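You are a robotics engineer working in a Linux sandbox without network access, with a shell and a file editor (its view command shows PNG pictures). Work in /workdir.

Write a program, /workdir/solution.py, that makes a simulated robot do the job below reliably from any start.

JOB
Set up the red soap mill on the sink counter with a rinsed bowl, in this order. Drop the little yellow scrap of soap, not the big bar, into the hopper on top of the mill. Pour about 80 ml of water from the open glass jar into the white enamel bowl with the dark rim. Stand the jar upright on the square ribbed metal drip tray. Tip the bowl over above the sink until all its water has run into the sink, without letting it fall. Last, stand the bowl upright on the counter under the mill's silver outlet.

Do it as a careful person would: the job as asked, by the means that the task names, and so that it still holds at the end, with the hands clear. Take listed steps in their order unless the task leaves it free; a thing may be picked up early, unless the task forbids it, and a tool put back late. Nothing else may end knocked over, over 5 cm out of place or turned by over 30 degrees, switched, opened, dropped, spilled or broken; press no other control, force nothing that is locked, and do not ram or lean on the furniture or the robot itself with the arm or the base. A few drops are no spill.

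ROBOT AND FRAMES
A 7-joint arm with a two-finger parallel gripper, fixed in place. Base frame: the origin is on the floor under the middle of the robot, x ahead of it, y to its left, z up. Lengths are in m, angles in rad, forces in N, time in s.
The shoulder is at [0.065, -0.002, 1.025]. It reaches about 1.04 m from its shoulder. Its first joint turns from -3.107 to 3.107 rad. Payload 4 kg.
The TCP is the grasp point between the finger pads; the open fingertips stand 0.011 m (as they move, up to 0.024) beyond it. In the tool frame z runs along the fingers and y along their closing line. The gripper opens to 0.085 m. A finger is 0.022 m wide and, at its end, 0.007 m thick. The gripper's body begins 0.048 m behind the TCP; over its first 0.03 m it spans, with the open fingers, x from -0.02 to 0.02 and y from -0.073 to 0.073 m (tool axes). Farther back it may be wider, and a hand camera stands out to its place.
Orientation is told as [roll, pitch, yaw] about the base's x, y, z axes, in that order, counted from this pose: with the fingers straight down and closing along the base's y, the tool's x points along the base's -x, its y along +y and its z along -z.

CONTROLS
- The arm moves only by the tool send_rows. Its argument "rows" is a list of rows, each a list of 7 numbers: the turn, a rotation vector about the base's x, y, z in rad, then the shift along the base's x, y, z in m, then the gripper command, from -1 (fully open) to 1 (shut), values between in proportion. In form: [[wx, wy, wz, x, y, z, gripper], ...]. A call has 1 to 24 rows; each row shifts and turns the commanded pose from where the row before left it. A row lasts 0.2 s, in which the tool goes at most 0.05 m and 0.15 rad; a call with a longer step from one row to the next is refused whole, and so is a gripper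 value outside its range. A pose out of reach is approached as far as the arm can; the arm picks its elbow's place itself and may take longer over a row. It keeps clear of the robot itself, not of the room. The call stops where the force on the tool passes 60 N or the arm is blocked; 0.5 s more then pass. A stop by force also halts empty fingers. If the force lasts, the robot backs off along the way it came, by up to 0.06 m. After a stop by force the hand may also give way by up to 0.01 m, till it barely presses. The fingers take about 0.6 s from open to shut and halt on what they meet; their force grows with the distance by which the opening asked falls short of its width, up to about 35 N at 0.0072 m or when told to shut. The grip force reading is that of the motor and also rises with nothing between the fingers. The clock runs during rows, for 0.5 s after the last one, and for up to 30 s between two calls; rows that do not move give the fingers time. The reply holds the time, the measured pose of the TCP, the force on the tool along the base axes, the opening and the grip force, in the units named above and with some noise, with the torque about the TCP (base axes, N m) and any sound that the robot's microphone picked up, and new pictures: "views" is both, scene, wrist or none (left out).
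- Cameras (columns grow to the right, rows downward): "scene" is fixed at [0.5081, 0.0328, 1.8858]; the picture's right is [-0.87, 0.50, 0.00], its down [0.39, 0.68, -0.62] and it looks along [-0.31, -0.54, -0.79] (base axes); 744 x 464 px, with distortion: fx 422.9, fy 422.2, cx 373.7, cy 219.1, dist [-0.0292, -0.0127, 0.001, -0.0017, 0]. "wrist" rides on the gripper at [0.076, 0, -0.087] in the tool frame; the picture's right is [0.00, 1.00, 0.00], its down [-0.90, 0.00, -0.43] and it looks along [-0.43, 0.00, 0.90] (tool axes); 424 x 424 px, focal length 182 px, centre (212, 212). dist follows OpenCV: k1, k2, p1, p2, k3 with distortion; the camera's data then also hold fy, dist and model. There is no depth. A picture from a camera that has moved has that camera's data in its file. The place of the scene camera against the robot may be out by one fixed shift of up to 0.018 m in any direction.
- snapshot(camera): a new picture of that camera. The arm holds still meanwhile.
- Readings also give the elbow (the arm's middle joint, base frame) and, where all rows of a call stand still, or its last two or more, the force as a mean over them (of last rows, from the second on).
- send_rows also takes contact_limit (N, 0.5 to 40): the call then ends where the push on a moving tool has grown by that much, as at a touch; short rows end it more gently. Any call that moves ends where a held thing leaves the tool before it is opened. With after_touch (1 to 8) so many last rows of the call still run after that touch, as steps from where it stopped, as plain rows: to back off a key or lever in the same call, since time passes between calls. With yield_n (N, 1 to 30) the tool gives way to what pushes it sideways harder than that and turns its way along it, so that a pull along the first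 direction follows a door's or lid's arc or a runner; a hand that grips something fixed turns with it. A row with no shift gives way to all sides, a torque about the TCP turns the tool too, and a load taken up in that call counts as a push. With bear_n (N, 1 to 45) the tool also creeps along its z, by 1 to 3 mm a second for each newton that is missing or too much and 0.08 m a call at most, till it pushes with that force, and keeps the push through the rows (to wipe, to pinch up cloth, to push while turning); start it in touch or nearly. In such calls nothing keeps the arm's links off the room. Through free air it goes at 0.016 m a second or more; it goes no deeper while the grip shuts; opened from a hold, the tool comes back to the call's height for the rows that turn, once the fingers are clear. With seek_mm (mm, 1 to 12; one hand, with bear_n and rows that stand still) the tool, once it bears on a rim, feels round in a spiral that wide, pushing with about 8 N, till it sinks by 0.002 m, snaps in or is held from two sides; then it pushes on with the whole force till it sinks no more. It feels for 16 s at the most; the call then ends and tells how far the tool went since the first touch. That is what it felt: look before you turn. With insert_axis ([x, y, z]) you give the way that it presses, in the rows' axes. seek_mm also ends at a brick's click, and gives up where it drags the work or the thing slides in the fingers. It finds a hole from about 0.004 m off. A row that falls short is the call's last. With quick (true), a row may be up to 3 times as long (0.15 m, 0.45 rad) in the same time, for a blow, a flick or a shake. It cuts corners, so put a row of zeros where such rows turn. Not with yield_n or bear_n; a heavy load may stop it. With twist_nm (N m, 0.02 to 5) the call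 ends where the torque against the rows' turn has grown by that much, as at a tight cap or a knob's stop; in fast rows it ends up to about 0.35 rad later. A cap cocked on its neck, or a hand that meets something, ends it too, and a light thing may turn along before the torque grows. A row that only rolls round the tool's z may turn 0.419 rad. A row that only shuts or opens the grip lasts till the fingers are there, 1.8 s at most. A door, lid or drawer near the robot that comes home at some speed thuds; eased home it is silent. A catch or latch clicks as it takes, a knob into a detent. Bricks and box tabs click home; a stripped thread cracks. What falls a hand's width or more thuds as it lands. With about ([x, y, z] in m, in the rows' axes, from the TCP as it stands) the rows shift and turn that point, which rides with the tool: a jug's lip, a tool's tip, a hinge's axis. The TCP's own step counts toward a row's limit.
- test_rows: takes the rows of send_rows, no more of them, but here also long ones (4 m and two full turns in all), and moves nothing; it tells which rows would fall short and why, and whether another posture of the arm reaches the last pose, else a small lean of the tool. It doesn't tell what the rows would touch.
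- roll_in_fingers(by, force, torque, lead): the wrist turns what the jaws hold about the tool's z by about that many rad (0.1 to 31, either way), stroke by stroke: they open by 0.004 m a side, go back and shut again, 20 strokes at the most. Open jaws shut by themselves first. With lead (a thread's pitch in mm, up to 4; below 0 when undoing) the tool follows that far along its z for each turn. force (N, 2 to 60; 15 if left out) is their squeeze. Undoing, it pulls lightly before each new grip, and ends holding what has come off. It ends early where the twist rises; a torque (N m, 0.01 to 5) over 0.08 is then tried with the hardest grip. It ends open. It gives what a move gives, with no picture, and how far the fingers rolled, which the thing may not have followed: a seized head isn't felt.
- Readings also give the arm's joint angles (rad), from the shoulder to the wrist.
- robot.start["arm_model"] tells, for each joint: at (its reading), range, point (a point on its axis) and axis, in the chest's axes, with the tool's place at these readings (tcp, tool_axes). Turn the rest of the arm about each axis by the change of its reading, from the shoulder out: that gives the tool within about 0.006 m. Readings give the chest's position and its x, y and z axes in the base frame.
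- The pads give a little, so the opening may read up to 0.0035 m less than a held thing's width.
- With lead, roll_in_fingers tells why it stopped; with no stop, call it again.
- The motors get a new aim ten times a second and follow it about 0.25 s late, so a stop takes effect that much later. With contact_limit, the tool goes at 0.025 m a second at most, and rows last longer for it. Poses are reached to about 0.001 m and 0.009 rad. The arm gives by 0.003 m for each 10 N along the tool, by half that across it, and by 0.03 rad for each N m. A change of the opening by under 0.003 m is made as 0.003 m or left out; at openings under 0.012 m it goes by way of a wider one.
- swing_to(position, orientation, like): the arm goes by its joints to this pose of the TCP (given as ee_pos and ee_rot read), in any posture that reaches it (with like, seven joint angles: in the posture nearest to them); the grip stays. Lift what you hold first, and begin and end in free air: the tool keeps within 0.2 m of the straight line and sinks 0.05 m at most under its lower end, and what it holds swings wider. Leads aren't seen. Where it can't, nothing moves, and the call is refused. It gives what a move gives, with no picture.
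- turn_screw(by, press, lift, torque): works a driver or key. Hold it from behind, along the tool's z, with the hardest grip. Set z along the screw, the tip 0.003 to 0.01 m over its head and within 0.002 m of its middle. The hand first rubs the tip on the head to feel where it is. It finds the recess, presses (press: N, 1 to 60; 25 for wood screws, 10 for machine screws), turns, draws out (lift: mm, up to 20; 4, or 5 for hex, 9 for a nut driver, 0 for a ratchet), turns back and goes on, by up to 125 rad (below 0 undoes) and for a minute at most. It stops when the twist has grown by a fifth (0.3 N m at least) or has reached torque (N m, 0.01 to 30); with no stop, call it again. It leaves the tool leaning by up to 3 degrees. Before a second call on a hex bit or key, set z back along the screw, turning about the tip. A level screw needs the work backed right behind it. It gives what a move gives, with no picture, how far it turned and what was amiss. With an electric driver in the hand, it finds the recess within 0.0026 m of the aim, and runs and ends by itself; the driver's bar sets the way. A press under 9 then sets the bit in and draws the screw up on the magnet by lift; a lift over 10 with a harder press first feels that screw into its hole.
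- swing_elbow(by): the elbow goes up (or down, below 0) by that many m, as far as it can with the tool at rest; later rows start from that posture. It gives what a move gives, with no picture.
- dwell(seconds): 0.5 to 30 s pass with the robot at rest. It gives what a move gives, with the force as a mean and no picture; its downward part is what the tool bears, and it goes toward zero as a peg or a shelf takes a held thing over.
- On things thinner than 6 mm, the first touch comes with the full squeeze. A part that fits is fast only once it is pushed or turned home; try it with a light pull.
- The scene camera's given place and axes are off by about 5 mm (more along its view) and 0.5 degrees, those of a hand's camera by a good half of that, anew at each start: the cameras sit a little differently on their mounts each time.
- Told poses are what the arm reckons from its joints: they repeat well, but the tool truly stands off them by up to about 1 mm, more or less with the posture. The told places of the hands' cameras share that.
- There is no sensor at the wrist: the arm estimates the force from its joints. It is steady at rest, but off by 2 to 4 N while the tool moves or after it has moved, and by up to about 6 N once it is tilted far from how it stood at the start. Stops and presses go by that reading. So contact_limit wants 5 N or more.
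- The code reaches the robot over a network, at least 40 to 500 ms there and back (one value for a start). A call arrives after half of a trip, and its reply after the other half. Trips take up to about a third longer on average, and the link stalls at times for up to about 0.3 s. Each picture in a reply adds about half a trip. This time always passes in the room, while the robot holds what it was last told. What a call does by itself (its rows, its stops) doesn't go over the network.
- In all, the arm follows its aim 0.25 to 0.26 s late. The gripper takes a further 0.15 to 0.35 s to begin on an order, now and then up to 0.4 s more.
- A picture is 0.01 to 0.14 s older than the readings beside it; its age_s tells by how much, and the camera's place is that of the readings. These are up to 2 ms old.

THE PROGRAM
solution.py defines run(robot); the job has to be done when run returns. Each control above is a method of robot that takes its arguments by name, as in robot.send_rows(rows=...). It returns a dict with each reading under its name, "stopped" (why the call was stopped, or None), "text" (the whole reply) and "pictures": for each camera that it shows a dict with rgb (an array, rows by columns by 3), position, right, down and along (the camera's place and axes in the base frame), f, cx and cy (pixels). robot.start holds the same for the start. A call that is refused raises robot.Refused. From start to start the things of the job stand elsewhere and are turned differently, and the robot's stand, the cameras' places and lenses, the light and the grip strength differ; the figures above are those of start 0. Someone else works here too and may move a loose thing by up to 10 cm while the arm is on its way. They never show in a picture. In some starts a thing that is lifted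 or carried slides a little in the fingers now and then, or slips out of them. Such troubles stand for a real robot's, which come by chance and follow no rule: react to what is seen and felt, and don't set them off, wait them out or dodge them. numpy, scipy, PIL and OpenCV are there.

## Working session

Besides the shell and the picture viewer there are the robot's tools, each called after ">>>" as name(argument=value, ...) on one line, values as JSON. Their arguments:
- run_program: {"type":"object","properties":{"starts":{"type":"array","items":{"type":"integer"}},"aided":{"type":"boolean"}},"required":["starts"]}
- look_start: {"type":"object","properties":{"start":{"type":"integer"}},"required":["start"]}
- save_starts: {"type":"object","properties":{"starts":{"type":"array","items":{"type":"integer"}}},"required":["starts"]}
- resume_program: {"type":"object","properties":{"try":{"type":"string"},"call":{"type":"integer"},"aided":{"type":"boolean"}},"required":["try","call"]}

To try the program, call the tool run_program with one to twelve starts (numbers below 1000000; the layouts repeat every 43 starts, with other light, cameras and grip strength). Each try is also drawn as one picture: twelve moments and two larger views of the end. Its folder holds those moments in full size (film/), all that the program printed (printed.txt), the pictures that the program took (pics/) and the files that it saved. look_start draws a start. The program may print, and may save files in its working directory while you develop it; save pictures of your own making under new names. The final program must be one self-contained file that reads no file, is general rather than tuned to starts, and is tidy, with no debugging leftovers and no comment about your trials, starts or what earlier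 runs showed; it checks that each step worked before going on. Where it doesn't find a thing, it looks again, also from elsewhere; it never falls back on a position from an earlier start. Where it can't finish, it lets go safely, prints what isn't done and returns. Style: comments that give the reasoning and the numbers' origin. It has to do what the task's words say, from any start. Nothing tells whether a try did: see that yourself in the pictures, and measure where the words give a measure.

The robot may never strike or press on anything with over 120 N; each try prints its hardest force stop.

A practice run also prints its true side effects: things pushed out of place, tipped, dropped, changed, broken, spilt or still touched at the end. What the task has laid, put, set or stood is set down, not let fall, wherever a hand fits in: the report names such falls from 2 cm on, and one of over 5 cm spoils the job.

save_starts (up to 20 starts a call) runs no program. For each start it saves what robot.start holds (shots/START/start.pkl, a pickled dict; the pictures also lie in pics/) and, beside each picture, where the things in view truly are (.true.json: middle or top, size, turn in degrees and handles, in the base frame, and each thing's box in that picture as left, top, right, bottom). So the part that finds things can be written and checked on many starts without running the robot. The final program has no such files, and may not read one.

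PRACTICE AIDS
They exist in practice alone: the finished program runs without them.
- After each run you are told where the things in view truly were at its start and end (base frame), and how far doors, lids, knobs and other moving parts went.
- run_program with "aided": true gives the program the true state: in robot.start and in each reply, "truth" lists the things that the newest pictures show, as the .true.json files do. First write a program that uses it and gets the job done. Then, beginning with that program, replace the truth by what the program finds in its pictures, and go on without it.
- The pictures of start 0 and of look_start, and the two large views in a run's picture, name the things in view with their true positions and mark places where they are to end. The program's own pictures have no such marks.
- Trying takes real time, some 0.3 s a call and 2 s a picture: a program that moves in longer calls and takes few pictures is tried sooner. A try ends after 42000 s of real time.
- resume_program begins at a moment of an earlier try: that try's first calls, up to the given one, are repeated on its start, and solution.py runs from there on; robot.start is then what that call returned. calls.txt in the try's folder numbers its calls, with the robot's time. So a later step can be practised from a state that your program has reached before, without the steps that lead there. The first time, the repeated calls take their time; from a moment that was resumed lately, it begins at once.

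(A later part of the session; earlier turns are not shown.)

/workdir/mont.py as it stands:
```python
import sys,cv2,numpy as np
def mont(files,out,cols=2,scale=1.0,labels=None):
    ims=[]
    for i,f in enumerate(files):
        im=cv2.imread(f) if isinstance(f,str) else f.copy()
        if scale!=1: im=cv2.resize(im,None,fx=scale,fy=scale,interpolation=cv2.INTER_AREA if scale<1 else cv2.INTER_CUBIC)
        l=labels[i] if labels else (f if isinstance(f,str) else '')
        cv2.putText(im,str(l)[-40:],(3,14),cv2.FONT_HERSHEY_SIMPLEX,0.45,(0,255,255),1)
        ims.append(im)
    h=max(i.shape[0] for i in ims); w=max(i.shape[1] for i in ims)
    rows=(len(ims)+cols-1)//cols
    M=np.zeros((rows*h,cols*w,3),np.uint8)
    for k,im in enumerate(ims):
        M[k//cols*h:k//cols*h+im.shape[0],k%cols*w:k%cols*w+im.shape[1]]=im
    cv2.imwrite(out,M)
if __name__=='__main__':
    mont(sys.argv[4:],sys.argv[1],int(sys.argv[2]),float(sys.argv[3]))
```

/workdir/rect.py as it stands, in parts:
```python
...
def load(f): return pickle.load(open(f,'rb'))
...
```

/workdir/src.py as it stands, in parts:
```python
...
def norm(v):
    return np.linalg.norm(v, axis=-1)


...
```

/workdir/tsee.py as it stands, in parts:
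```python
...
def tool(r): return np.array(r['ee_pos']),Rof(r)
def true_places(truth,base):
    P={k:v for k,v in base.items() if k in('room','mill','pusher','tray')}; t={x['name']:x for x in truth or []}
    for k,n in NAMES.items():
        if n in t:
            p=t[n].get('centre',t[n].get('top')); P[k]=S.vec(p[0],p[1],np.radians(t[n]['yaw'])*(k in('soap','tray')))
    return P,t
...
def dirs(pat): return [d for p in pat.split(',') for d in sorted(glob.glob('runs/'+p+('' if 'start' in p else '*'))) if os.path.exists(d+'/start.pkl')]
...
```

```bash
cd /workdir
export OMP_NUM_THREADS=1 OPENBLAS_NUM_THREADS=1; cat > tmp.py <<'E'
from tsee import *
np.set_printoptions(precision=2,suppress=True,linewidth=170)
ims=[];L=[]
for d in dirs('014'):
    log=pickle.load(open(d+'/log.pkl','rb')); V=[pickle.load(open(f,'rb')) for f in sorted(glob.glob(d+'/v*.pkl'))]
    k=[i for i,l in enumerate(log) if l[2].endswith('pour_down_to>through>send')][0]
    t0=[v for v in V if v['call']<log[k][0]][-1]; hp,hR=t0['hold']; tr=true_places(t0['truth'],{})[1]['glass jar']
    tl=lambda r:np.degrees(np.arccos((tool(r)[1]@hR)[2,2]))
    rows=np.array(log[k][3]['rows'])
    print(d[5:],'dt %.2f'%(log[k][4]['t']-log[k-1][4]['t']),'brink %.2f true %s after %.2f'%(tl(log[k-1][4]),tr['tilt'],tl(log[k][4])),'sum %.2f'%np.degrees(S.norm(rows[:8,:3].sum(0))),'hold',hp*1000,'ax',np.degrees(hR[1,2]).round(2),'q',np.array(log[k][4]['joint angles']),'grip',log[k][4]['grasp_force'],log[k][4]['width'])
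    for i,v in enumerate(V):
        if 'measure_level' in v['who']: ims.append(np.ascontiguousarray(v['rgb'][90:350,120:304,::-1])); L.append('%s/%d'%(d[14:],i))
mont(ims,'v/a.png',7,1.5,L)
E
python3 tmp.py
```

```text
014_start10 dt 6.30 brink 66.00 true 66 after 66.20 sum 24.45 hold [-82.26  -0.24  35.28] ax -0.0 q [ 0.9   0.79  0.26  1.7  -1.8  -1.31 -0.49] grip 30.6 0.062
014_start13 dt 5.80 brink 65.78 true 66 after 66.20 sum 19.60 hold [-102.67   -0.1    24.62] ax -0.0 q [-1.01  1.3   1.47  2.01  0.15 -0.85 -0.22] grip 43.5 0.0624
014_start14 dt 6.30 brink 66.35 true 66 after 66.22 sum 20.66 hold [-86.28  -0.05  28.4 ] ax -0.0 q [ 0.07  0.76  0.01  1.82 -1.14 -1.18 -0.67] grip 22.3 0.0637
014_start18 dt 6.10 brink 65.73 true 66 after 66.32 sum 23.39 hold [-93.79   1.12  35.19] ax 0.06 q [-0.88  0.94 -0.98  2.01 -0.95  0.9   1.23] grip 31.5 0.0633
014_start2 dt 5.90 brink 65.72 true 66 after 66.36 sum 20.04 hold [-87.92   0.7   26.47] ax 0.02 q [-0.43  0.67 -0.05  2.08  2.25 -1.68 -1.49] grip 33.6 0.0616
014_start4 dt 6.20 brink 65.76 true 66 after 66.32 sum 21.65 hold [-93.92  -0.18  32.69] ax 0.01 q [-0.45  0.93  0.05  1.36  1.7  -1.58 -2.02] grip 33.0 0.0634
```

View /workdir/v/a.png

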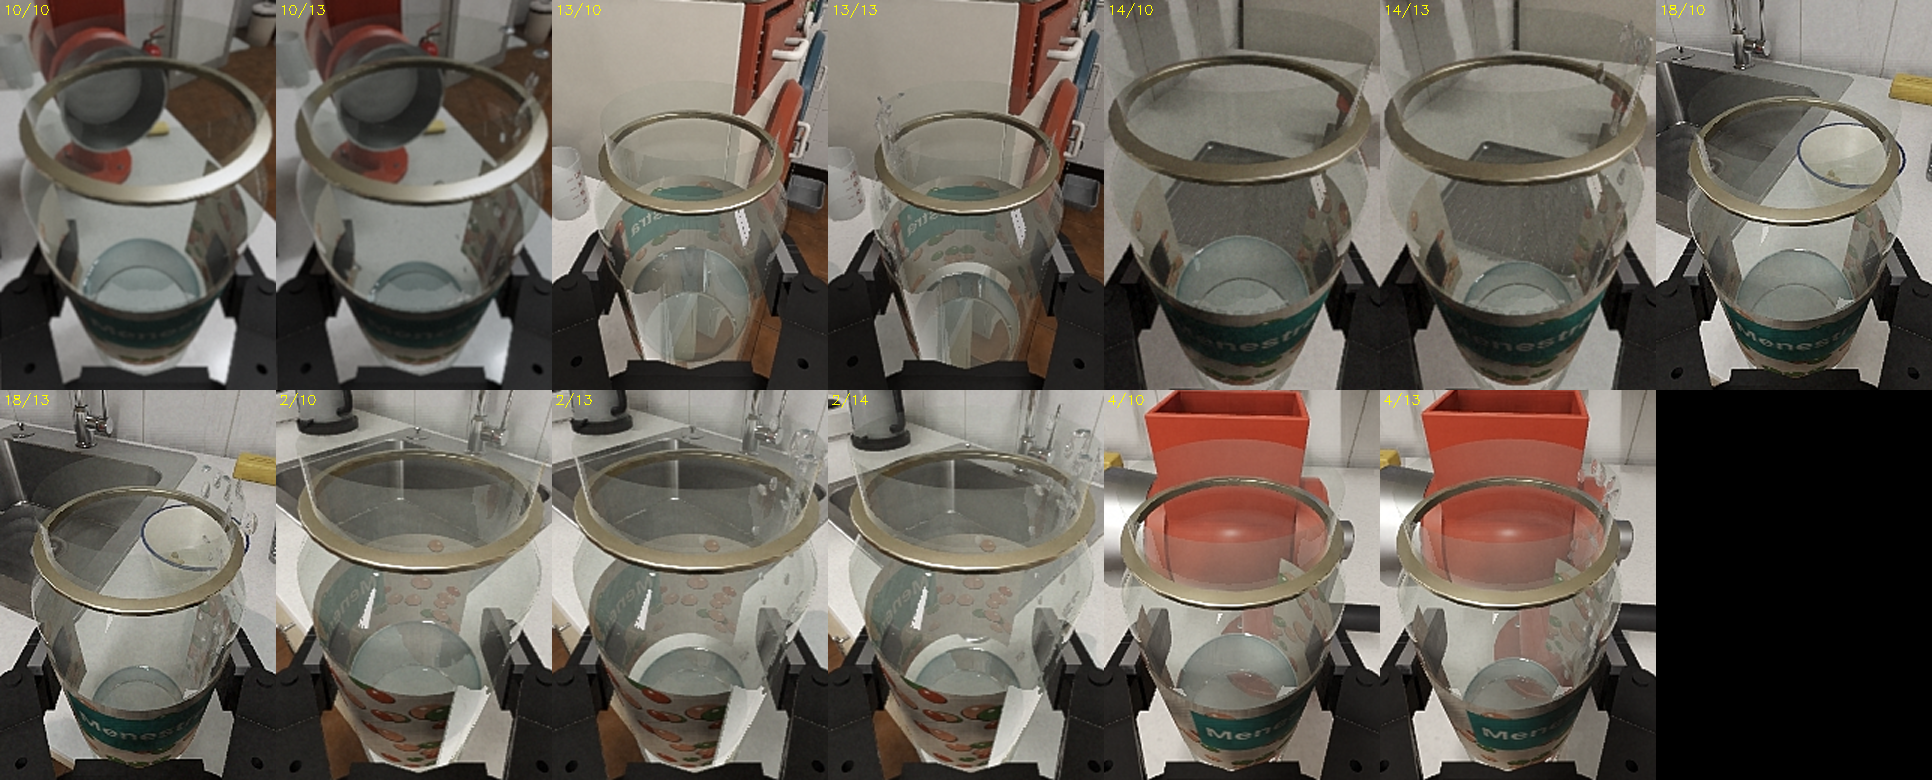

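```bash
cd /workdir && ls && wc -l parts/*.py
```

```text
__pycache__
build.py
cal.py
calib.py
dev_aided.py
dev_exp.py
dev_log.py
dev_resume.py
dev_truth.py
ed.py
fing.py
fing2.py
fing3.py
fitshape.py
jcrop.py
jfeat.py
kin0.py
lay.py
lib.py
look.py
mock.py
mont.py
parts
pics
plot_lay.py
pv.py
rect.py
ringcal.pkl
rows.pkl
runs
shots
show_truth.py
solution.py
src.py
start0
tmask.py
tmount.py
tmp.py
tplan.py
trep.py
treplay.py
troom.py
tsearch.py
tsee.py
tshow.py
ttray.pkl
ttray.py
twat0.py
twat1.py
twat2.py
twat3.py
twat4.py
v
wat.pkl
wat.py
watc.pkl
wcrop.py
wet.py
  119 parts/a_head.py
  255 parts/b_model.py
  211 parts/c_plan.py
  303 parts/d_steps.py
  311 parts/e_see.py
   93 parts/f_motion.py
  164 parts/g_eyes.py
  378 parts/h_job.py
 1834 total
```

```bash
cd /workdir && cat parts/a_head.py parts/b_model.py parts/c_plan.py
```

```text
"""Set up the soap mill with a rinsed bowl.

The steps: soap scrap into the hopper, about 80 ml from the jar into the bowl, jar onto the drip
tray, bowl emptied over the sink, bowl under the mill's outlet.

Things are found by matching their known shapes against the pictures. Every move is first played
through on a model of the arm among the things found, for many ways of gripping and carrying at
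once, and the way with the most room is taken. All poses are in the base frame, in m and rad.
"""
import cv2
import numpy as np
from scipy.ndimage import gaussian_filter1d
from scipy.signal import find_peaks
from scipy.spatial.transform import Rotation, Slerp

# Sizes of the things, measured in calibrated close-up pictures. Heights count from a thing's foot.
COUNTER_Z = 0.91
SOAP_SIZE = np.array([0.040, 0.026, 0.012])
JAR_R, JAR_H = 0.032, 0.173
JAR_RING_R, JAR_RING_H = 0.0252, 0.16       # the tan thread ring under the mouth
JAR_LIP_R = 0.026
WATER_R = 0.027                             # the water's surface in the jar
BOWL_R, BOWL_H, BOWL_FOOT_R = 0.060, 0.060, 0.042   # BOWL_R, BOWL_H: middle of the dark rim
BOWL_FLARE = np.radians(17)                 # the wall's lean
TRAY_HALF, TRAY_H, TRAY_FLOOR = 0.085, 0.012, 0.004
HOPPER_HALF = np.array([0.029, 0.022])      # the opening; its long side lies along the drum
HOPPER_Z = 1.128
OUTLET_X = -0.088                           # just before the outlet's mouth, from the hopper
MILL_AT = np.array([0.72, 0.15, 0])         # the hopper in the room's frame (see room_solids)

# The hand (from the robot's description).
OPEN = 0.085
TOOL_DOWN = np.diag([-1.0, 1.0, -1.0])      # the tool's axes at orientation [0, 0, 0]
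CAMERA_AT = np.array([0.076, 0.0, -0.087])
CAMERA_DIP = np.arcsin(0.43)                # it looks this much toward the fingers

UP = np.array([0.0, 0.0, 1.0])


class Failed(Exception):
    """A step can't be done."""


# ---------------------------------------------------------------------------------- geometry
# All of these work on single values and on arrays of them.

def vec(x, y, z):
    return np.stack(np.broadcast_arrays(x, y, z), -1).astype(float)


def norm(v):
    return np.linalg.norm(v, axis=-1)


def heading(angle):
    return vec(np.cos(angle), np.sin(angle), 0)


def bearing(v):
    return np.arctan2(v[..., 1], v[..., 0])


def wrap(angle):
    return (angle + np.pi) % (2 * np.pi) - np.pi


def turn(rotvec):
    rotvec = np.asarray(rotvec, float)
    return Rotation.from_rotvec(rotvec.reshape(-1, 3)).as_matrix().reshape(rotvec.shape + (3,))


def yawed(angle):
    return turn(vec(0, 0, angle))


def inverse(R):
    return np.swapaxes(R, -1, -2)


def apply(R, v):
    return (R @ np.asarray(v, float)[..., None])[..., 0]


def turn_between(R0, R1):
    return Rotation.from_matrix(R1 @ inverse(R0)).as_rotvec()


def pointing(azimuth, pitch):
    """Tool axes for fingers that point along azimuth, pitch below the level, camera on top."""
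    return yawed(azimuth) @ turn(vec(0, np.pi / 2 + pitch, 0)) @ yawed(np.pi)


def circle(radius, z, count):
    return radius * heading(np.linspace(0, 2 * np.pi, count, endpoint=False)) + z * UP


def grid(*axes):
    return np.stack(np.meshgrid(*axes, indexing='ij'), -1).reshape(-1, len(axes))


def to_world(place, points):
    """Points of a thing that stands at place = (x, y, yaw); their z stays as it is."""
    return np.asarray(points, float) @ inverse(yawed(place[2])) + vec(place[0], place[1], 0)


def to_local(place, points):
    return (np.asarray(points, float) - vec(place[0], place[1], 0)) @ yawed(place[2])


def foot(place):
    return vec(place[..., 0], place[..., 1], COUNTER_Z)


def fingertip(width):
    """How far the tips stand beyond the TCP. The fingers swing on 57 mm links: 11 mm when open,
    24 mm when shut."""
    return np.sqrt(0.057 ** 2 - (width / 2 - 0.0053) ** 2) - 0.0321


# ---------------------------------------------------------------------------------- the arm

class Arm:
    """Kinematics from robot.start['arm_model'], for many postures at once."""

    def __init__(self, start):
        model = start['arm_model']
        self.low, self.high = np.array(model['range']).T
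        self.at = np.array(model['at'])
        self.axes = np.array(model['axis']) / norm(model['axis'])[:, None]
        self.points = np.array(model['point']) + start['chest position']
        self.tcp = np.array(model['tcp']) + start['chest position']
        self.tool = Rotation.from_matrix(np.array(model['tool_axes']).T).as_matrix()
        self.cross = np.cross(np.eye(3), self.axes[:, None])
        # With all joints at 0 the arm stands straight up; postures() starts from there.
        tcp, tool, points, axes = (a[0] for a in self.forward(np.zeros((1, 7))))
        self.shoulder = vec(points[0, 0], points[0, 1], points[1, 2])
        self.upper, self.fore, self.hand = np.diff([*points[[1, 3, 5], 2], tcp[2]])
        self.signs, self.tool_upright = np.sign(axes[:, 1] + axes[:, 2]), tool

    def forward(self, q):
        """The TCP, the tool's axes, and each joint's point and axis."""
        R, shift = np.tile(np.eye(3), (len(q), 1, 1)), np.zeros((len(q), 3))
        points, axes = [], []
        for i, K in enumerate(self.cross):
            points.append(R @ self.points[i] + shift)
            axes.append(R @ self.axes[i])
            angle = (q[:, i] - self.at[i])[:, None, None]
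            R = R @ (np.eye(3) + np.sin(angle) * K + (1 - np.cos(angle)) * (K @ K))
            shift = points[-1] - R @ self.points[i]
        return R @ self.tcp + shift, R @ self.tool, np.stack(points, 1), np.stack(axes, 1)

    def track(self, q, p, R, rounds=2):
        """Go to a nearby pose with the least joint motion, which is how the arm follows rows."""
        for _ in range(rounds):
            tcp, tool, points, axes = self.forward(q)
            error = np.hstack([p - tcp, 0.5 * np.cross(tool, R, axis=1).sum(2)])
            Jt = np.concatenate([np.cross(axes, tcp[:, None] - points), axes], 2)
            step = apply(Jt, np.linalg.solve(inverse(Jt) @ Jt + 1e-4 * np.eye(6),
                                             error[..., None])[..., 0])
            q = q + np.clip(step, -0.5, 0.5)
        return q

    def postures(self, p, R, swivel, flip):
        """Joint angles for poses, with the elbow swung by swivel from straight up and the wrist
        bent either way (flip). Solved as if shoulder and wrist were balls, then refined."""
        reach = p - self.hand * R[:, :, 2] - self.shoulder
        length = np.clip(norm(reach), 0.15, self.upper + self.fore - 1e-3)
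        elbow = np.arccos((length ** 2 - self.upper ** 2 - self.fore ** 2)
                          / (2 * self.upper * self.fore))
        lean = np.arccos(reach[:, 2] / norm(reach)) - np.arctan2(
            self.fore * np.sin(elbow), self.upper + self.fore * np.cos(elbow))
        upper = (turn(reach * (swivel / norm(reach))[:, None])
                 @ yawed(bearing(reach)) @ turn(vec(0, lean, 0)))
        wrist = inverse(upper @ turn(vec(0, elbow, 0))) @ R @ self.tool_upright.T

        def zyz(M, side):
            return vec(np.arctan2(side * M[:, 1, 2], side * M[:, 0, 2]),
                       side * np.arccos(np.clip(M[:, 2, 2], -1, 1)),
                       np.arctan2(side * M[:, 2, 1], -side * M[:, 2, 0]))

        # Of the shoulder's two solutions, the one that leaves joint 3 nearer its middle.
        shoulder = zyz(upper, np.where(upper[:, 2, 0] <= 0, 1, -1))
        q = np.hstack([shoulder, elbow[:, None], zyz(wrist, flip)]) * self.signs
        return self.track(q, p, R, rounds=4)

    def balls(self, q, width):
        """Balls (x, y, z, radius) that cover the arm and the hand, to tell where they hide things."""
        (p,), (R,), (points,), _ = self.forward(q[None])
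        hand, chain = hand_balls(width), [points[0], *points[[1, 3, 5]]]
        links = np.vstack([np.linspace(a, b, 9) for a, b in zip(chain, chain[1:])])
        return np.vstack([np.c_[p + hand[:, :3] @ R.T, hand[:, 3]], np.c_[links, np.full(len(links), 0.075)]])

    def limit_room(self, q):
        """Room to the joints' ends. Joints 1, 3, 5 and 7 count half: they run fastest when the
        arm strays from the plan. A nearly straight elbow counts as an end."""
        room = np.minimum(q - self.low, self.high - q) * [0.5, 1, 0.5, 1, 0.5, 1, 0.5]
        return np.minimum(room.min(1), q[:, 3] - 0.3)


def hand_balls(width):
    """Balls (x, y, z, radius; tool frame) that cover the hand, fitted to side views of it. The
    first PAD_BALLS are the finger pads."""
    half, tip = width / 2, fingertip(width)
    finger = [(0.006, half + 0.004, tip - 0.005, 0.0055), (-0.006, half + 0.004, tip - 0.005, 0.0055),
              (0.004, half + 0.006, tip - 0.018, 0.008), (-0.004, half + 0.006, tip - 0.018, 0.008),
              (0, half + 0.009, tip - 0.032, 0.013),
              (0.007, half + 0.017, tip - 0.047, 0.015), (-0.007, half + 0.017, tip - 0.047, 0.015),
              (0, 0.036 + 0.5 * half, tip - 0.07, 0.018),               # outer links
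              (0, 0.05 + 0.18 * half, tip - 0.092, 0.018),
              (0, 0.016, -0.072, 0.025),                                # palm
              (-0.048, 0.01, -0.11, 0.026),                             # plug on the back
              (0.075, 0.033, -0.153, 0.022)]                            # sensor bar on the wrist
    middle = [(0.081, 0, -0.099, 0.031), (0.07, 0, -0.145, 0.028),      # camera, sensor bar
              (0, 0, -0.095, 0.042), (0, 0, -0.13, 0.047), (0, 0, -0.17, 0.048),
              (0, 0, -0.21, 0.046), (0, 0, -0.25, 0.05)]
    return np.array([(x, side * y, z, r) for x, y, z, r in finger for side in (1, -1)] + middle)


PAD_BALLS = 10
# Balls along the arm: share of the way from elbow to wrist (below 0: back to the shoulder), radius.
LINK_BALLS = np.array([(-0.5, 0.065), (-0.25, 0.065), (0, 0.08), (0.25, 0.062), (0.5, 0.055),
                       (0.75, 0.058), (1, 0.072)])
# Balls that fill the things when they are carried, from their foot.
LOAD_BALLS = {
    'soap': np.array([(x, y, 0.006, 0.0065) for x in (-0.014, 0, 0.014) for y in (-0.007, 0.007)]),
    'jar': np.array([(0, 0, z, JAR_R + 0.001) for z in (0.033, 0.06, 0.087, 0.114, 0.141)]
                    + [(*p, 0.011) for p in circle(0.022, 0.011, 6)]
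                    + [(*p, 0.009) for p in circle(0.021, JAR_H - 0.008, 8)]),
    'bowl': np.array([(*p, 0.011) for p in circle(BOWL_R - 0.006, BOWL_H - 0.007, 16)]
                     + [(*p, 0.018) for p in circle(BOWL_FOOT_R - 0.012, 0.018, 8)]),
}


# ---------------------------------------------------------------------------------- the room

class Solid:
    """A box (three half sizes) or a cylinder (radius, half length) to keep clear of."""

    def __init__(self, name, centre, axes, half):
        self.name = name
        self.centre, self.axes, self.half = (np.float32(a) for a in (centre, axes, half))
        self.span = np.abs(axes) @ (half if len(half) == 3 else [half[0], *half])

    def distance(self, points):
        local = np.abs((points - self.centre) @ self.axes)
        if len(self.half) == 2:
            local = np.stack([np.hypot(local[..., 0], local[..., 1]), local[..., 2]], -1)
        beyond = local - self.half
        return norm(np.maximum(beyond, 0)) + np.minimum(beyond.max(-1), 0)


def box(name, place, x, y, z):
    low, high = np.array([x, y, z]).T
    return Solid(name, to_world(place, (low + high) / 2), yawed(place[2]), (high - low) / 2)


def rod(name, place, a, b, radius):
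    a, b = to_world(place, [a, b])
    axes = np.linalg.svd([b - a])[2][::-1].T
    return Solid(name, (a + b) / 2, axes, [radius, norm(b - a) / 2])


def stand_solids():
    """The robot's own camera mast and pedestal, in the base frame."""
    base = (0, 0, 0)
    return [rod('mast', base, (-0.06, 0.165, 0.7), (-0.06, 0.165, 1.6), 0.04),
            box('mast', base, (-0.09, 0.06), (0.11, 0.23), (1.5, 1.65)),
            rod('pedestal', base, (0.06, 0, 0.7), (0.06, 0, 1.09), 0.07)]


def room_solids(room):
    """What is built in round the sink. The room's frame starts on the counter's front edge
    before the middle of the sink, with x to the right and y toward the wall."""
    arch = [(0, 0.55, 0.9), (0, 0.55, 1.18), (0, 0.51, 1.245), (0, 0.445, 1.262), (0, 0.385, 1.24),
            (0, 0.352, 1.185), (0, 0.35, 1.11)]
    return [box('counter', room, (-2, 2), (-0.005, 1), (0, COUNTER_Z)),
            box('drawers', room, (-2, 2), (-0.05, 1), (0, 0.85)),
            box('wall', room, (-2, 2), (0.61, 1), (0, 3)),
            box('cupboard', room, (-2, 2), (0.22, 1), (1.6, 3)),
            box('ledge', room, (-0.3, 0.6), (0.48, 1), (0, 0.95)),          # soap bar, plug
            box('kettle', room, (-2, -0.3), (0.04, 1), (0, 1.15)),
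            box('cup', room, (0.895, 2), (0.04, 1), (0, 0.99)),
            box('washer', room, (1.1, 2), (-0.1, 1), (0, 1.25)),
            box('dispensers', room, (0.655, 1.0), (0.405, 1), (1.09, 1.36)),
            rod('filter', room, (0.48, 0.57, 1.175), (0.48, 0.57, 1.6), 0.055),
            rod('spout', room, (0.48, 0.383, 1.143), (0.48, 0.383, 1.205), 0.009),
            rod('spout', room, (0.48, 0.38, 1.197), (0.48, 0.53, 1.197), 0.011),
            box('spout', room, (0.465, 0.545), (0.435, 0.465), (1.195, 1.24)),
            box('tap', room, (-0.03, 0.085), (0.52, 0.6), (0, 1.07))
            ] + [rod('tap', room, a, b, 0.018) for a, b in zip(arch, arch[1:])]


def thing_solids(name, place):
    z = COUNTER_Z
    if name == 'unseen':    # where the things not yet found may stand; place is the room's
        return [box(name, place, (0.25, 1.0), (0.02, 0.6), (z, HOPPER_Z + 0.01))]
    if name == 'mill':
        return [rod(name, place, (-0.093, 0, 1.054), (0.055, 0, 1.054), 0.038),     # outlet, drum
                box(name, place, (-0.032, 0.032), (-0.025, 0.025), (1.06, HOPPER_Z)),
                rod(name, place, (0.024, 0, z), (0.012, 0, 1.03), 0.022),           # column
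                rod(name, place, (0.022, 0, z), (0.022, 0, z + 0.012), 0.05),       # foot
                box(name, place, (0.05, 0.072), (-0.012, 0.012), (0.968, 1.068)),   # crank
                rod(name, place, (0.06, 0, 0.98), (0.132, 0, 0.98), 0.011)]
    if name == 'pusher':
        return [box(name, place, (-0.027, 0.027), (-0.02, 0.02), (z, z + 0.028)),
                rod(name, place, (0, 0, z), (0, 0, z + 0.083), 0.014)]
    if name == 'tray':
        return [box(name, place, (-TRAY_HALF, TRAY_HALF), (-TRAY_HALF, TRAY_HALF), (z, z + TRAY_H))]
    if name == 'soap':
        return [box(name, place, (-0.02, 0.02), (-0.013, 0.013), (z, z + SOAP_SIZE[2]))]
    if name == 'jar':
        return [rod(name, place, (0, 0, z), (0, 0, z + JAR_H), JAR_R)]
    return [rod(name, place, (0, 0, z), (0, 0, z + 0.03), 0.052),                   # bowl
            rod(name, place, (0, 0, z + 0.03), (0, 0, z + BOWL_H + 0.002), BOWL_R + 0.002)]


class Space:
    """Tells how much room the robot has, with a given opening and load, among the solids."""

    ENOUGH = 0.035      # more room than this earns nothing
    LEAST = 0.003       # less is refused: things are placed to about 2 mm, and the balls are roomy

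    def __init__(self, arm, places, width=OPEN, load=None, without=None, rest='counter'):
        """without: the thing that the fingers go for or leave; rest: what the load may touch."""
        self.arm, self.hand, self.load, self.rest = arm, hand_balls(width), load, rest
        self.reaching = (load or without) == 'soap'     # the pads then go down to the counter
        self.solids = stand_solids()
        for name, place in places.items():
            if name not in (load, without):
                self.solids += room_solids(place) if name == 'room' else thing_solids(name, place)

    def room(self, points, p, R, hold_p=None, hold_R=None):
        """points: of the joints; hold_p, hold_R: the load's foot and axes in the tool frame."""
        shoulder, elbow, wrist = points[:, 1, None], points[:, 3, None], points[:, 5, None]
        share = LINK_BALLS[:, :1]
        centres = [p[:, None] + self.hand[:, :3] @ inverse(R),
                   elbow + np.abs(share) * np.where(share < 0, shoulder - elbow, wrist - elbow)]
        radii = [self.hand[:, 3], LINK_BALLS[:, 1]]
        if self.load:
            balls = LOAD_BALLS[self.load]
            centres.append((p + apply(R, hold_p))[:, None] + balls[:, :3] @ inverse(R @ hold_R))
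            radii.append(balls[:, 3])
        centres, radii = np.float32(np.concatenate(centres, 1)), np.float32(np.concatenate(radii))
        index = np.arange(len(radii))
        is_load = index >= len(self.hand) + len(LINK_BALLS)
        is_link = (index >= len(self.hand)) & ~is_load
        reach = radii[:, None] + self.ENOUGH
        low, high = centres.min(0) - reach, centres.max(0) + reach
        room = np.full(len(p), self.ENOUGH)
        for solid in self.solids:
            near = ((high > solid.centre - solid.span) & (low < solid.centre + solid.span)).all(1)
            if solid.name == 'counter' and self.reaching:
                near &= index >= PAD_BALLS
            if solid.name in ('counter', self.rest):
                near &= ~is_load
            if solid.name == 'pedestal':
                near[len(self.hand)] = False
            if near.any():
                room = np.minimum(room, (solid.distance(centres[:, near]) - radii[near]).min(1))
        # The hand and its load against the upper arm.
        along = np.float32((elbow - shoulder) / self.arm.upper)
        offset = centres[:, ~is_link] - np.float32(shoulder)
        offset -= along * np.clip((offset * along).sum(-1, keepdims=True), 0, self.arm.upper)
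        return np.minimum(room, (norm(offset) - radii[~is_link]).min(1) - 0.08)

    def judge(self, q, hold_p=None, hold_R=None):
        """For postures: their poses, how near they come to anything and to a joint's end (each
        from 0 for far to 1), and whether they are allowed."""
        p, R, points, _ = self.arm.forward(q)
        room, limit = self.room(points, p, R, hold_p, hold_R), self.arm.limit_room(q)
        return (p, R, (1 - room / self.ENOUGH) ** 2, np.maximum(1 - limit / 0.45, 0) ** 2,
                (room > self.LEAST) & (limit > 0.09))


# ---------------------------------------------------------------------------------- planning

LIFT = 0.025        # things are carried this high where they can: clear of the tray's rim
# Ways to carry, best first: height of the load's foot, bend to the left, draw back at the start.
CARRY_WAYS = [(LIFT, 0, 0), (LIFT, 0.09, 0), (LIFT, -0.09, 0), (0.085, 0, 0), (LIFT, 0, 0.08),
              (0.085, 0, 0.08), (0.085, 0.12, 0), (0.085, -0.12, 0), (0.235, 0, 0), (0.235, 0, 0.08)]


class Ways:
    """Many candidate ways at once: each attribute is an array with one entry a way.

    q, p, R: the joints and the tool's pose where the way has got to; cost: the lower the better;
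    route_p, route_R: the poses that it has passed; hold_p, hold_R: the load in the tool frame.
    """

    def __init__(self, **arrays):
        self.__dict__.update(arrays)

    def __len__(self):
        return len(self.cost)

    def __getitem__(self, which):
        return Ways(**{name: a[which] for name, a in vars(self).items()})

    @staticmethod
    def one(**values):
        return Ways(cost=np.zeros(1), **{name: np.array([v]) for name, v in values.items()})

    def keep(self, allowed):
        if not allowed.any():
            raise Failed('there is no clear way for the arm')
        return self[allowed]

    def fork(self, **options):
        """Every way with every mix of the options."""
        mixes = grid(*options.values())
        ways = self[np.repeat(np.arange(len(self)), len(mixes))]
        for name, column in zip(options, mixes.T):
            setattr(ways, name, np.tile(column, len(self)))
        return ways

    def best(self, count, each=None):
        """The cheapest; with each, only the cheapest of those that are alike in these values."""
        order = np.argsort(self.cost)
        if each is not None:
            order = order[np.sort(np.unique(np.round(each, 3)[order], axis=0, return_index=True)[1])]
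        return self[order[:count]]

    def holds(self):
        return getattr(self, 'hold_p', None), getattr(self, 'hold_R', None)

    def tool_for(self, foot_p, axes):
        """The tool's pose that puts the load's foot and axes there."""
        R = axes @ inverse(self.hold_R)
        return foot_p - apply(R, self.hold_p), R

    def load_pose(self):
        return self.p + apply(self.R, self.hold_p), self.R @ self.hold_R

    def begin_route(self):
        self.route_p, self.route_R = self.p[:, None], self.R[:, None]
        return self

    def posed(self, space, p, R, swivels=(0, -25, 25, -50, 50, -75, 75)):
        """Start at these poses, in all postures that are clear there."""
        self.p, self.R = p, R
        ways = self.fork(swivel=np.radians(swivels), flip=[1, -1])
        ways.q = space.arm.postures(ways.p, ways.R, ways.swivel, ways.flip)
        p, _, near, strain, allowed = space.judge(ways.q, *ways.holds())
        ways.cost = ways.cost + near + strain + 0.1 * ways.swivel ** 2
        ways.first_q = ways.q
        return ways.keep(allowed & (norm(p - ways.p) < 0.001)).begin_route()

    def straight(self, space, p, R=None, stride=0.02):
        """Go on in a straight line, as rows would. Ways that don't get through are dropped."""
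        R = self.R if R is None else R
        ways = self[:]
        ways.route_p = np.concatenate([self.route_p, p[:, None]], 1)
        ways.route_R = np.concatenate([self.route_R, R[:, None]], 1)
        ways.shift, ways.spin, ways.p, ways.R = p - self.p, turn_between(self.R, R), p, R
        # A turn swings the hand's far parts about 0.2 m out.
        ways.steps = np.ceil(np.maximum(norm(ways.shift), 0.2 * norm(ways.spin)) / stride - 1e-6)
        ways.worst = np.zeros(len(ways))
        q, cost, allowed = ways.q.copy(), ways.cost.copy(), np.ones(len(ways), bool)
        for step in range(1, int(ways.steps.max()) + 1):
            i = np.flatnonzero(allowed & (ways.steps >= step))
            if not len(i):
                break
            left = 1 - step / ways.steps[i, None]
            goal = p[i] - left * ways.shift[i]
            next_q = space.arm.track(q[i], goal, turn(-left * ways.spin[i]) @ R[i])
            got, _, near, strain, clear = space.judge(
                next_q, *(h if h is None else h[i] for h in ways.holds()))
            # Joints that race mean a pose near a singular one, where the arm leaves the plan.
            race = np.abs(next_q - q[i]).max(1) * 0.02 / stride
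            allowed[i] = clear & (race < 0.45) & (norm(got - goal) < 0.002)
            ways.worst[i] = np.maximum(ways.worst[i], near + strain + 4 * race ** 2)
            cost[i] += stride * (0.5 + 2 * near + 2 * race)
            q[i] = next_q
        ways.q, ways.cost = q, cost + ways.worst
        return ways.keep(allowed)

    def carried(self, space, goal_p, goal_R):
        """Carry the load upright to these poses: low and straight where that can be done, else
        round or over what is between, if need be after drawing it out of a tight place."""
        self.goal_p, self.goal_R = goal_p, goal_R
        self.origin = np.arange(len(self))
        found, todo = [], self
        for height, aside, back in CARRY_WAYS:
            try:
                found.append(todo.carried_by(space, height, aside, back))
            except Failed:
                continue
            # Those that got through without a squeeze need no other way.
            easy = found[-1].cost - self.cost[found[-1].origin] < 2.5
            todo = todo[~np.isin(todo.origin, found[-1].origin[easy])]
            if not len(todo):
                break
        if not found:
            raise Failed('there is no clear way to carry the ' + space.load)
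        ways = Ways(**{name: np.concatenate([getattr(w, name) for w in found])
                       for name in vars(found[0])})
        return ways.best(len(ways), each=ways.origin[:, None])

    def carried_by(self, space, height, aside, back):
        ways = self[:]
        ways.cost = ways.cost + 5 * height + 3 * abs(aside) + 3 * back
        clear = COUNTER_Z + LIFT - apply(ways.R, ways.hold_p)[:, 2]
        ways.level = np.maximum(clear + height - LIFT, np.minimum(ways.p[:, 2], ways.goal_p[:, 2]))
        drawn = ways.p - back * ways.R[:, :, 2] * [1, 1, 0]
        ways = ways.straight(space, drawn, stride=0.012)
        ways = ways.straight(space, vec(*ways.p.T[:2], ways.level))
        middle = (ways.p + ways.goal_p) / 2 + aside * heading(bearing(ways.goal_p - ways.p) + np.pi / 2)
        ways = ways.straight(space, vec(*middle.T[:2], ways.level),
                             turn(turn_between(ways.R, ways.goal_R) / 2) @ ways.R)
        ways = ways.straight(space, vec(*ways.goal_p.T[:2], ways.level), ways.goal_R)
        return ways.straight(space, ways.goal_p)

    def reachable(self, space, p, R):
        """Those ways for whose poses p, R there is a clear posture, with the cost of the best."""
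        trial = self[:]
        trial.origin, trial.cost = np.arange(len(self)), np.zeros(len(self))
        trial = trial.posed(space, p, R, swivels=(0, -45, 45))
        trial = trial.best(len(trial), each=trial.origin[:, None])
        ways = self[trial.origin]
        ways.outlook = trial.cost
        return ways

    def promising(self, count, each):
        """The count ways with the least cost and outlook; at most a few of those alike in each."""
        order = np.argsort(self.cost + self.outlook)
        kind = np.unique(np.round(each, 3)[order], axis=0, return_inverse=True)[1].ravel()
        by_kind = np.argsort(kind, kind='stable')
        rank = np.empty(len(kind), int)
        rank[by_kind] = np.arange(len(kind)) - np.searchsorted(kind[by_kind], kind[by_kind])
        return self[order[np.argsort(rank, kind='stable')[:count]]]


def swing_cost(space, starts, ends, hold):
    """The cost of going straight by the joints from starts to ends; infinite if not clear."""
    def room_at(q):
        p, R, points, _ = space.arm.forward(q)
        return space.room(points, p, R, *hold)

    steps = np.ceil(np.abs(ends - starts).max(1) / 0.04).clip(1)
    cost, worst = np.abs(ends - starts).max(1), np.zeros(len(ends))
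    least = np.minimum(room_at(starts) - 0.004, space.LEAST)
    for step in range(1, int(steps.max()) + 1):
        i = np.flatnonzero(np.isfinite(cost) & (steps >= step))
        if not len(i):
            break
        room = room_at(starts[i] + (ends - starts)[i] * step / steps[i, None])
        # Near its ends a swing may be as tight as they are; between, it needs 2 cm.
        needed = np.minimum(least[i] + 0.003 * step, space.LEAST + 0.003 * (steps[i] - step))
        cost[i[room < np.minimum(needed, 0.02)]] = np.inf
        worst[i] = np.maximum(worst[i], 1 - room / space.ENOUGH)
    return cost + worst


def plan_swing(space, start, end, hold, rng, direct):
    """Postures that lead from start to end by the joints: directly, or by one or two others."""
    if direct and np.isfinite(swing_cost(space, start[None], end[None], hold)[0]):
        return [end]
    for spread in (0.3, 0.6, 0.45):
        vias = start + (end - start) * rng.uniform(0, 1, (500, 1)) + rng.normal(0, spread, (500, 7))
        _, _, near, _, allowed = space.judge(vias, *hold)
        vias = vias[allowed & (near == 0)]
        if not len(vias):
            continue
        there = swing_cost(space, np.tile(start, (len(vias), 1)), vias, hold)
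        on = swing_cost(space, vias, np.tile(end, (len(vias), 1)), hold)
        if np.isfinite(there + on).any():
            return [vias[np.argmin(there + on)], end]
        a, b = grid(np.argsort(there)[:12], np.argsort(on)[:12]).T
        total = there[a] + swing_cost(space, vias[a], vias[b], hold) + on[b]
        if np.isfinite(total).any():
            return [vias[a[np.argmin(total)]], vias[b[np.argmin(total)]], end]
    return None


def swing_legs(arm, start, end):
    """swing_to wants the tool near the straight line between its ends, and not much below them.
    Legs this short leave it no reason to take another way than the one that was checked."""
    p = arm.forward(np.linspace(start, end, 13))[0]
    stray = norm(p - np.linspace(p[0], p[-1], 13)).max()
    if stray < 0.05 and p[:, 2].min() > min(p[0, 2], p[-1, 2]) - 0.02 and np.abs(end - start).max() < 1.6:
        return [end]
    middle = (start + end) / 2
    return swing_legs(arm, start, middle) + swing_legs(arm, middle, end)
```

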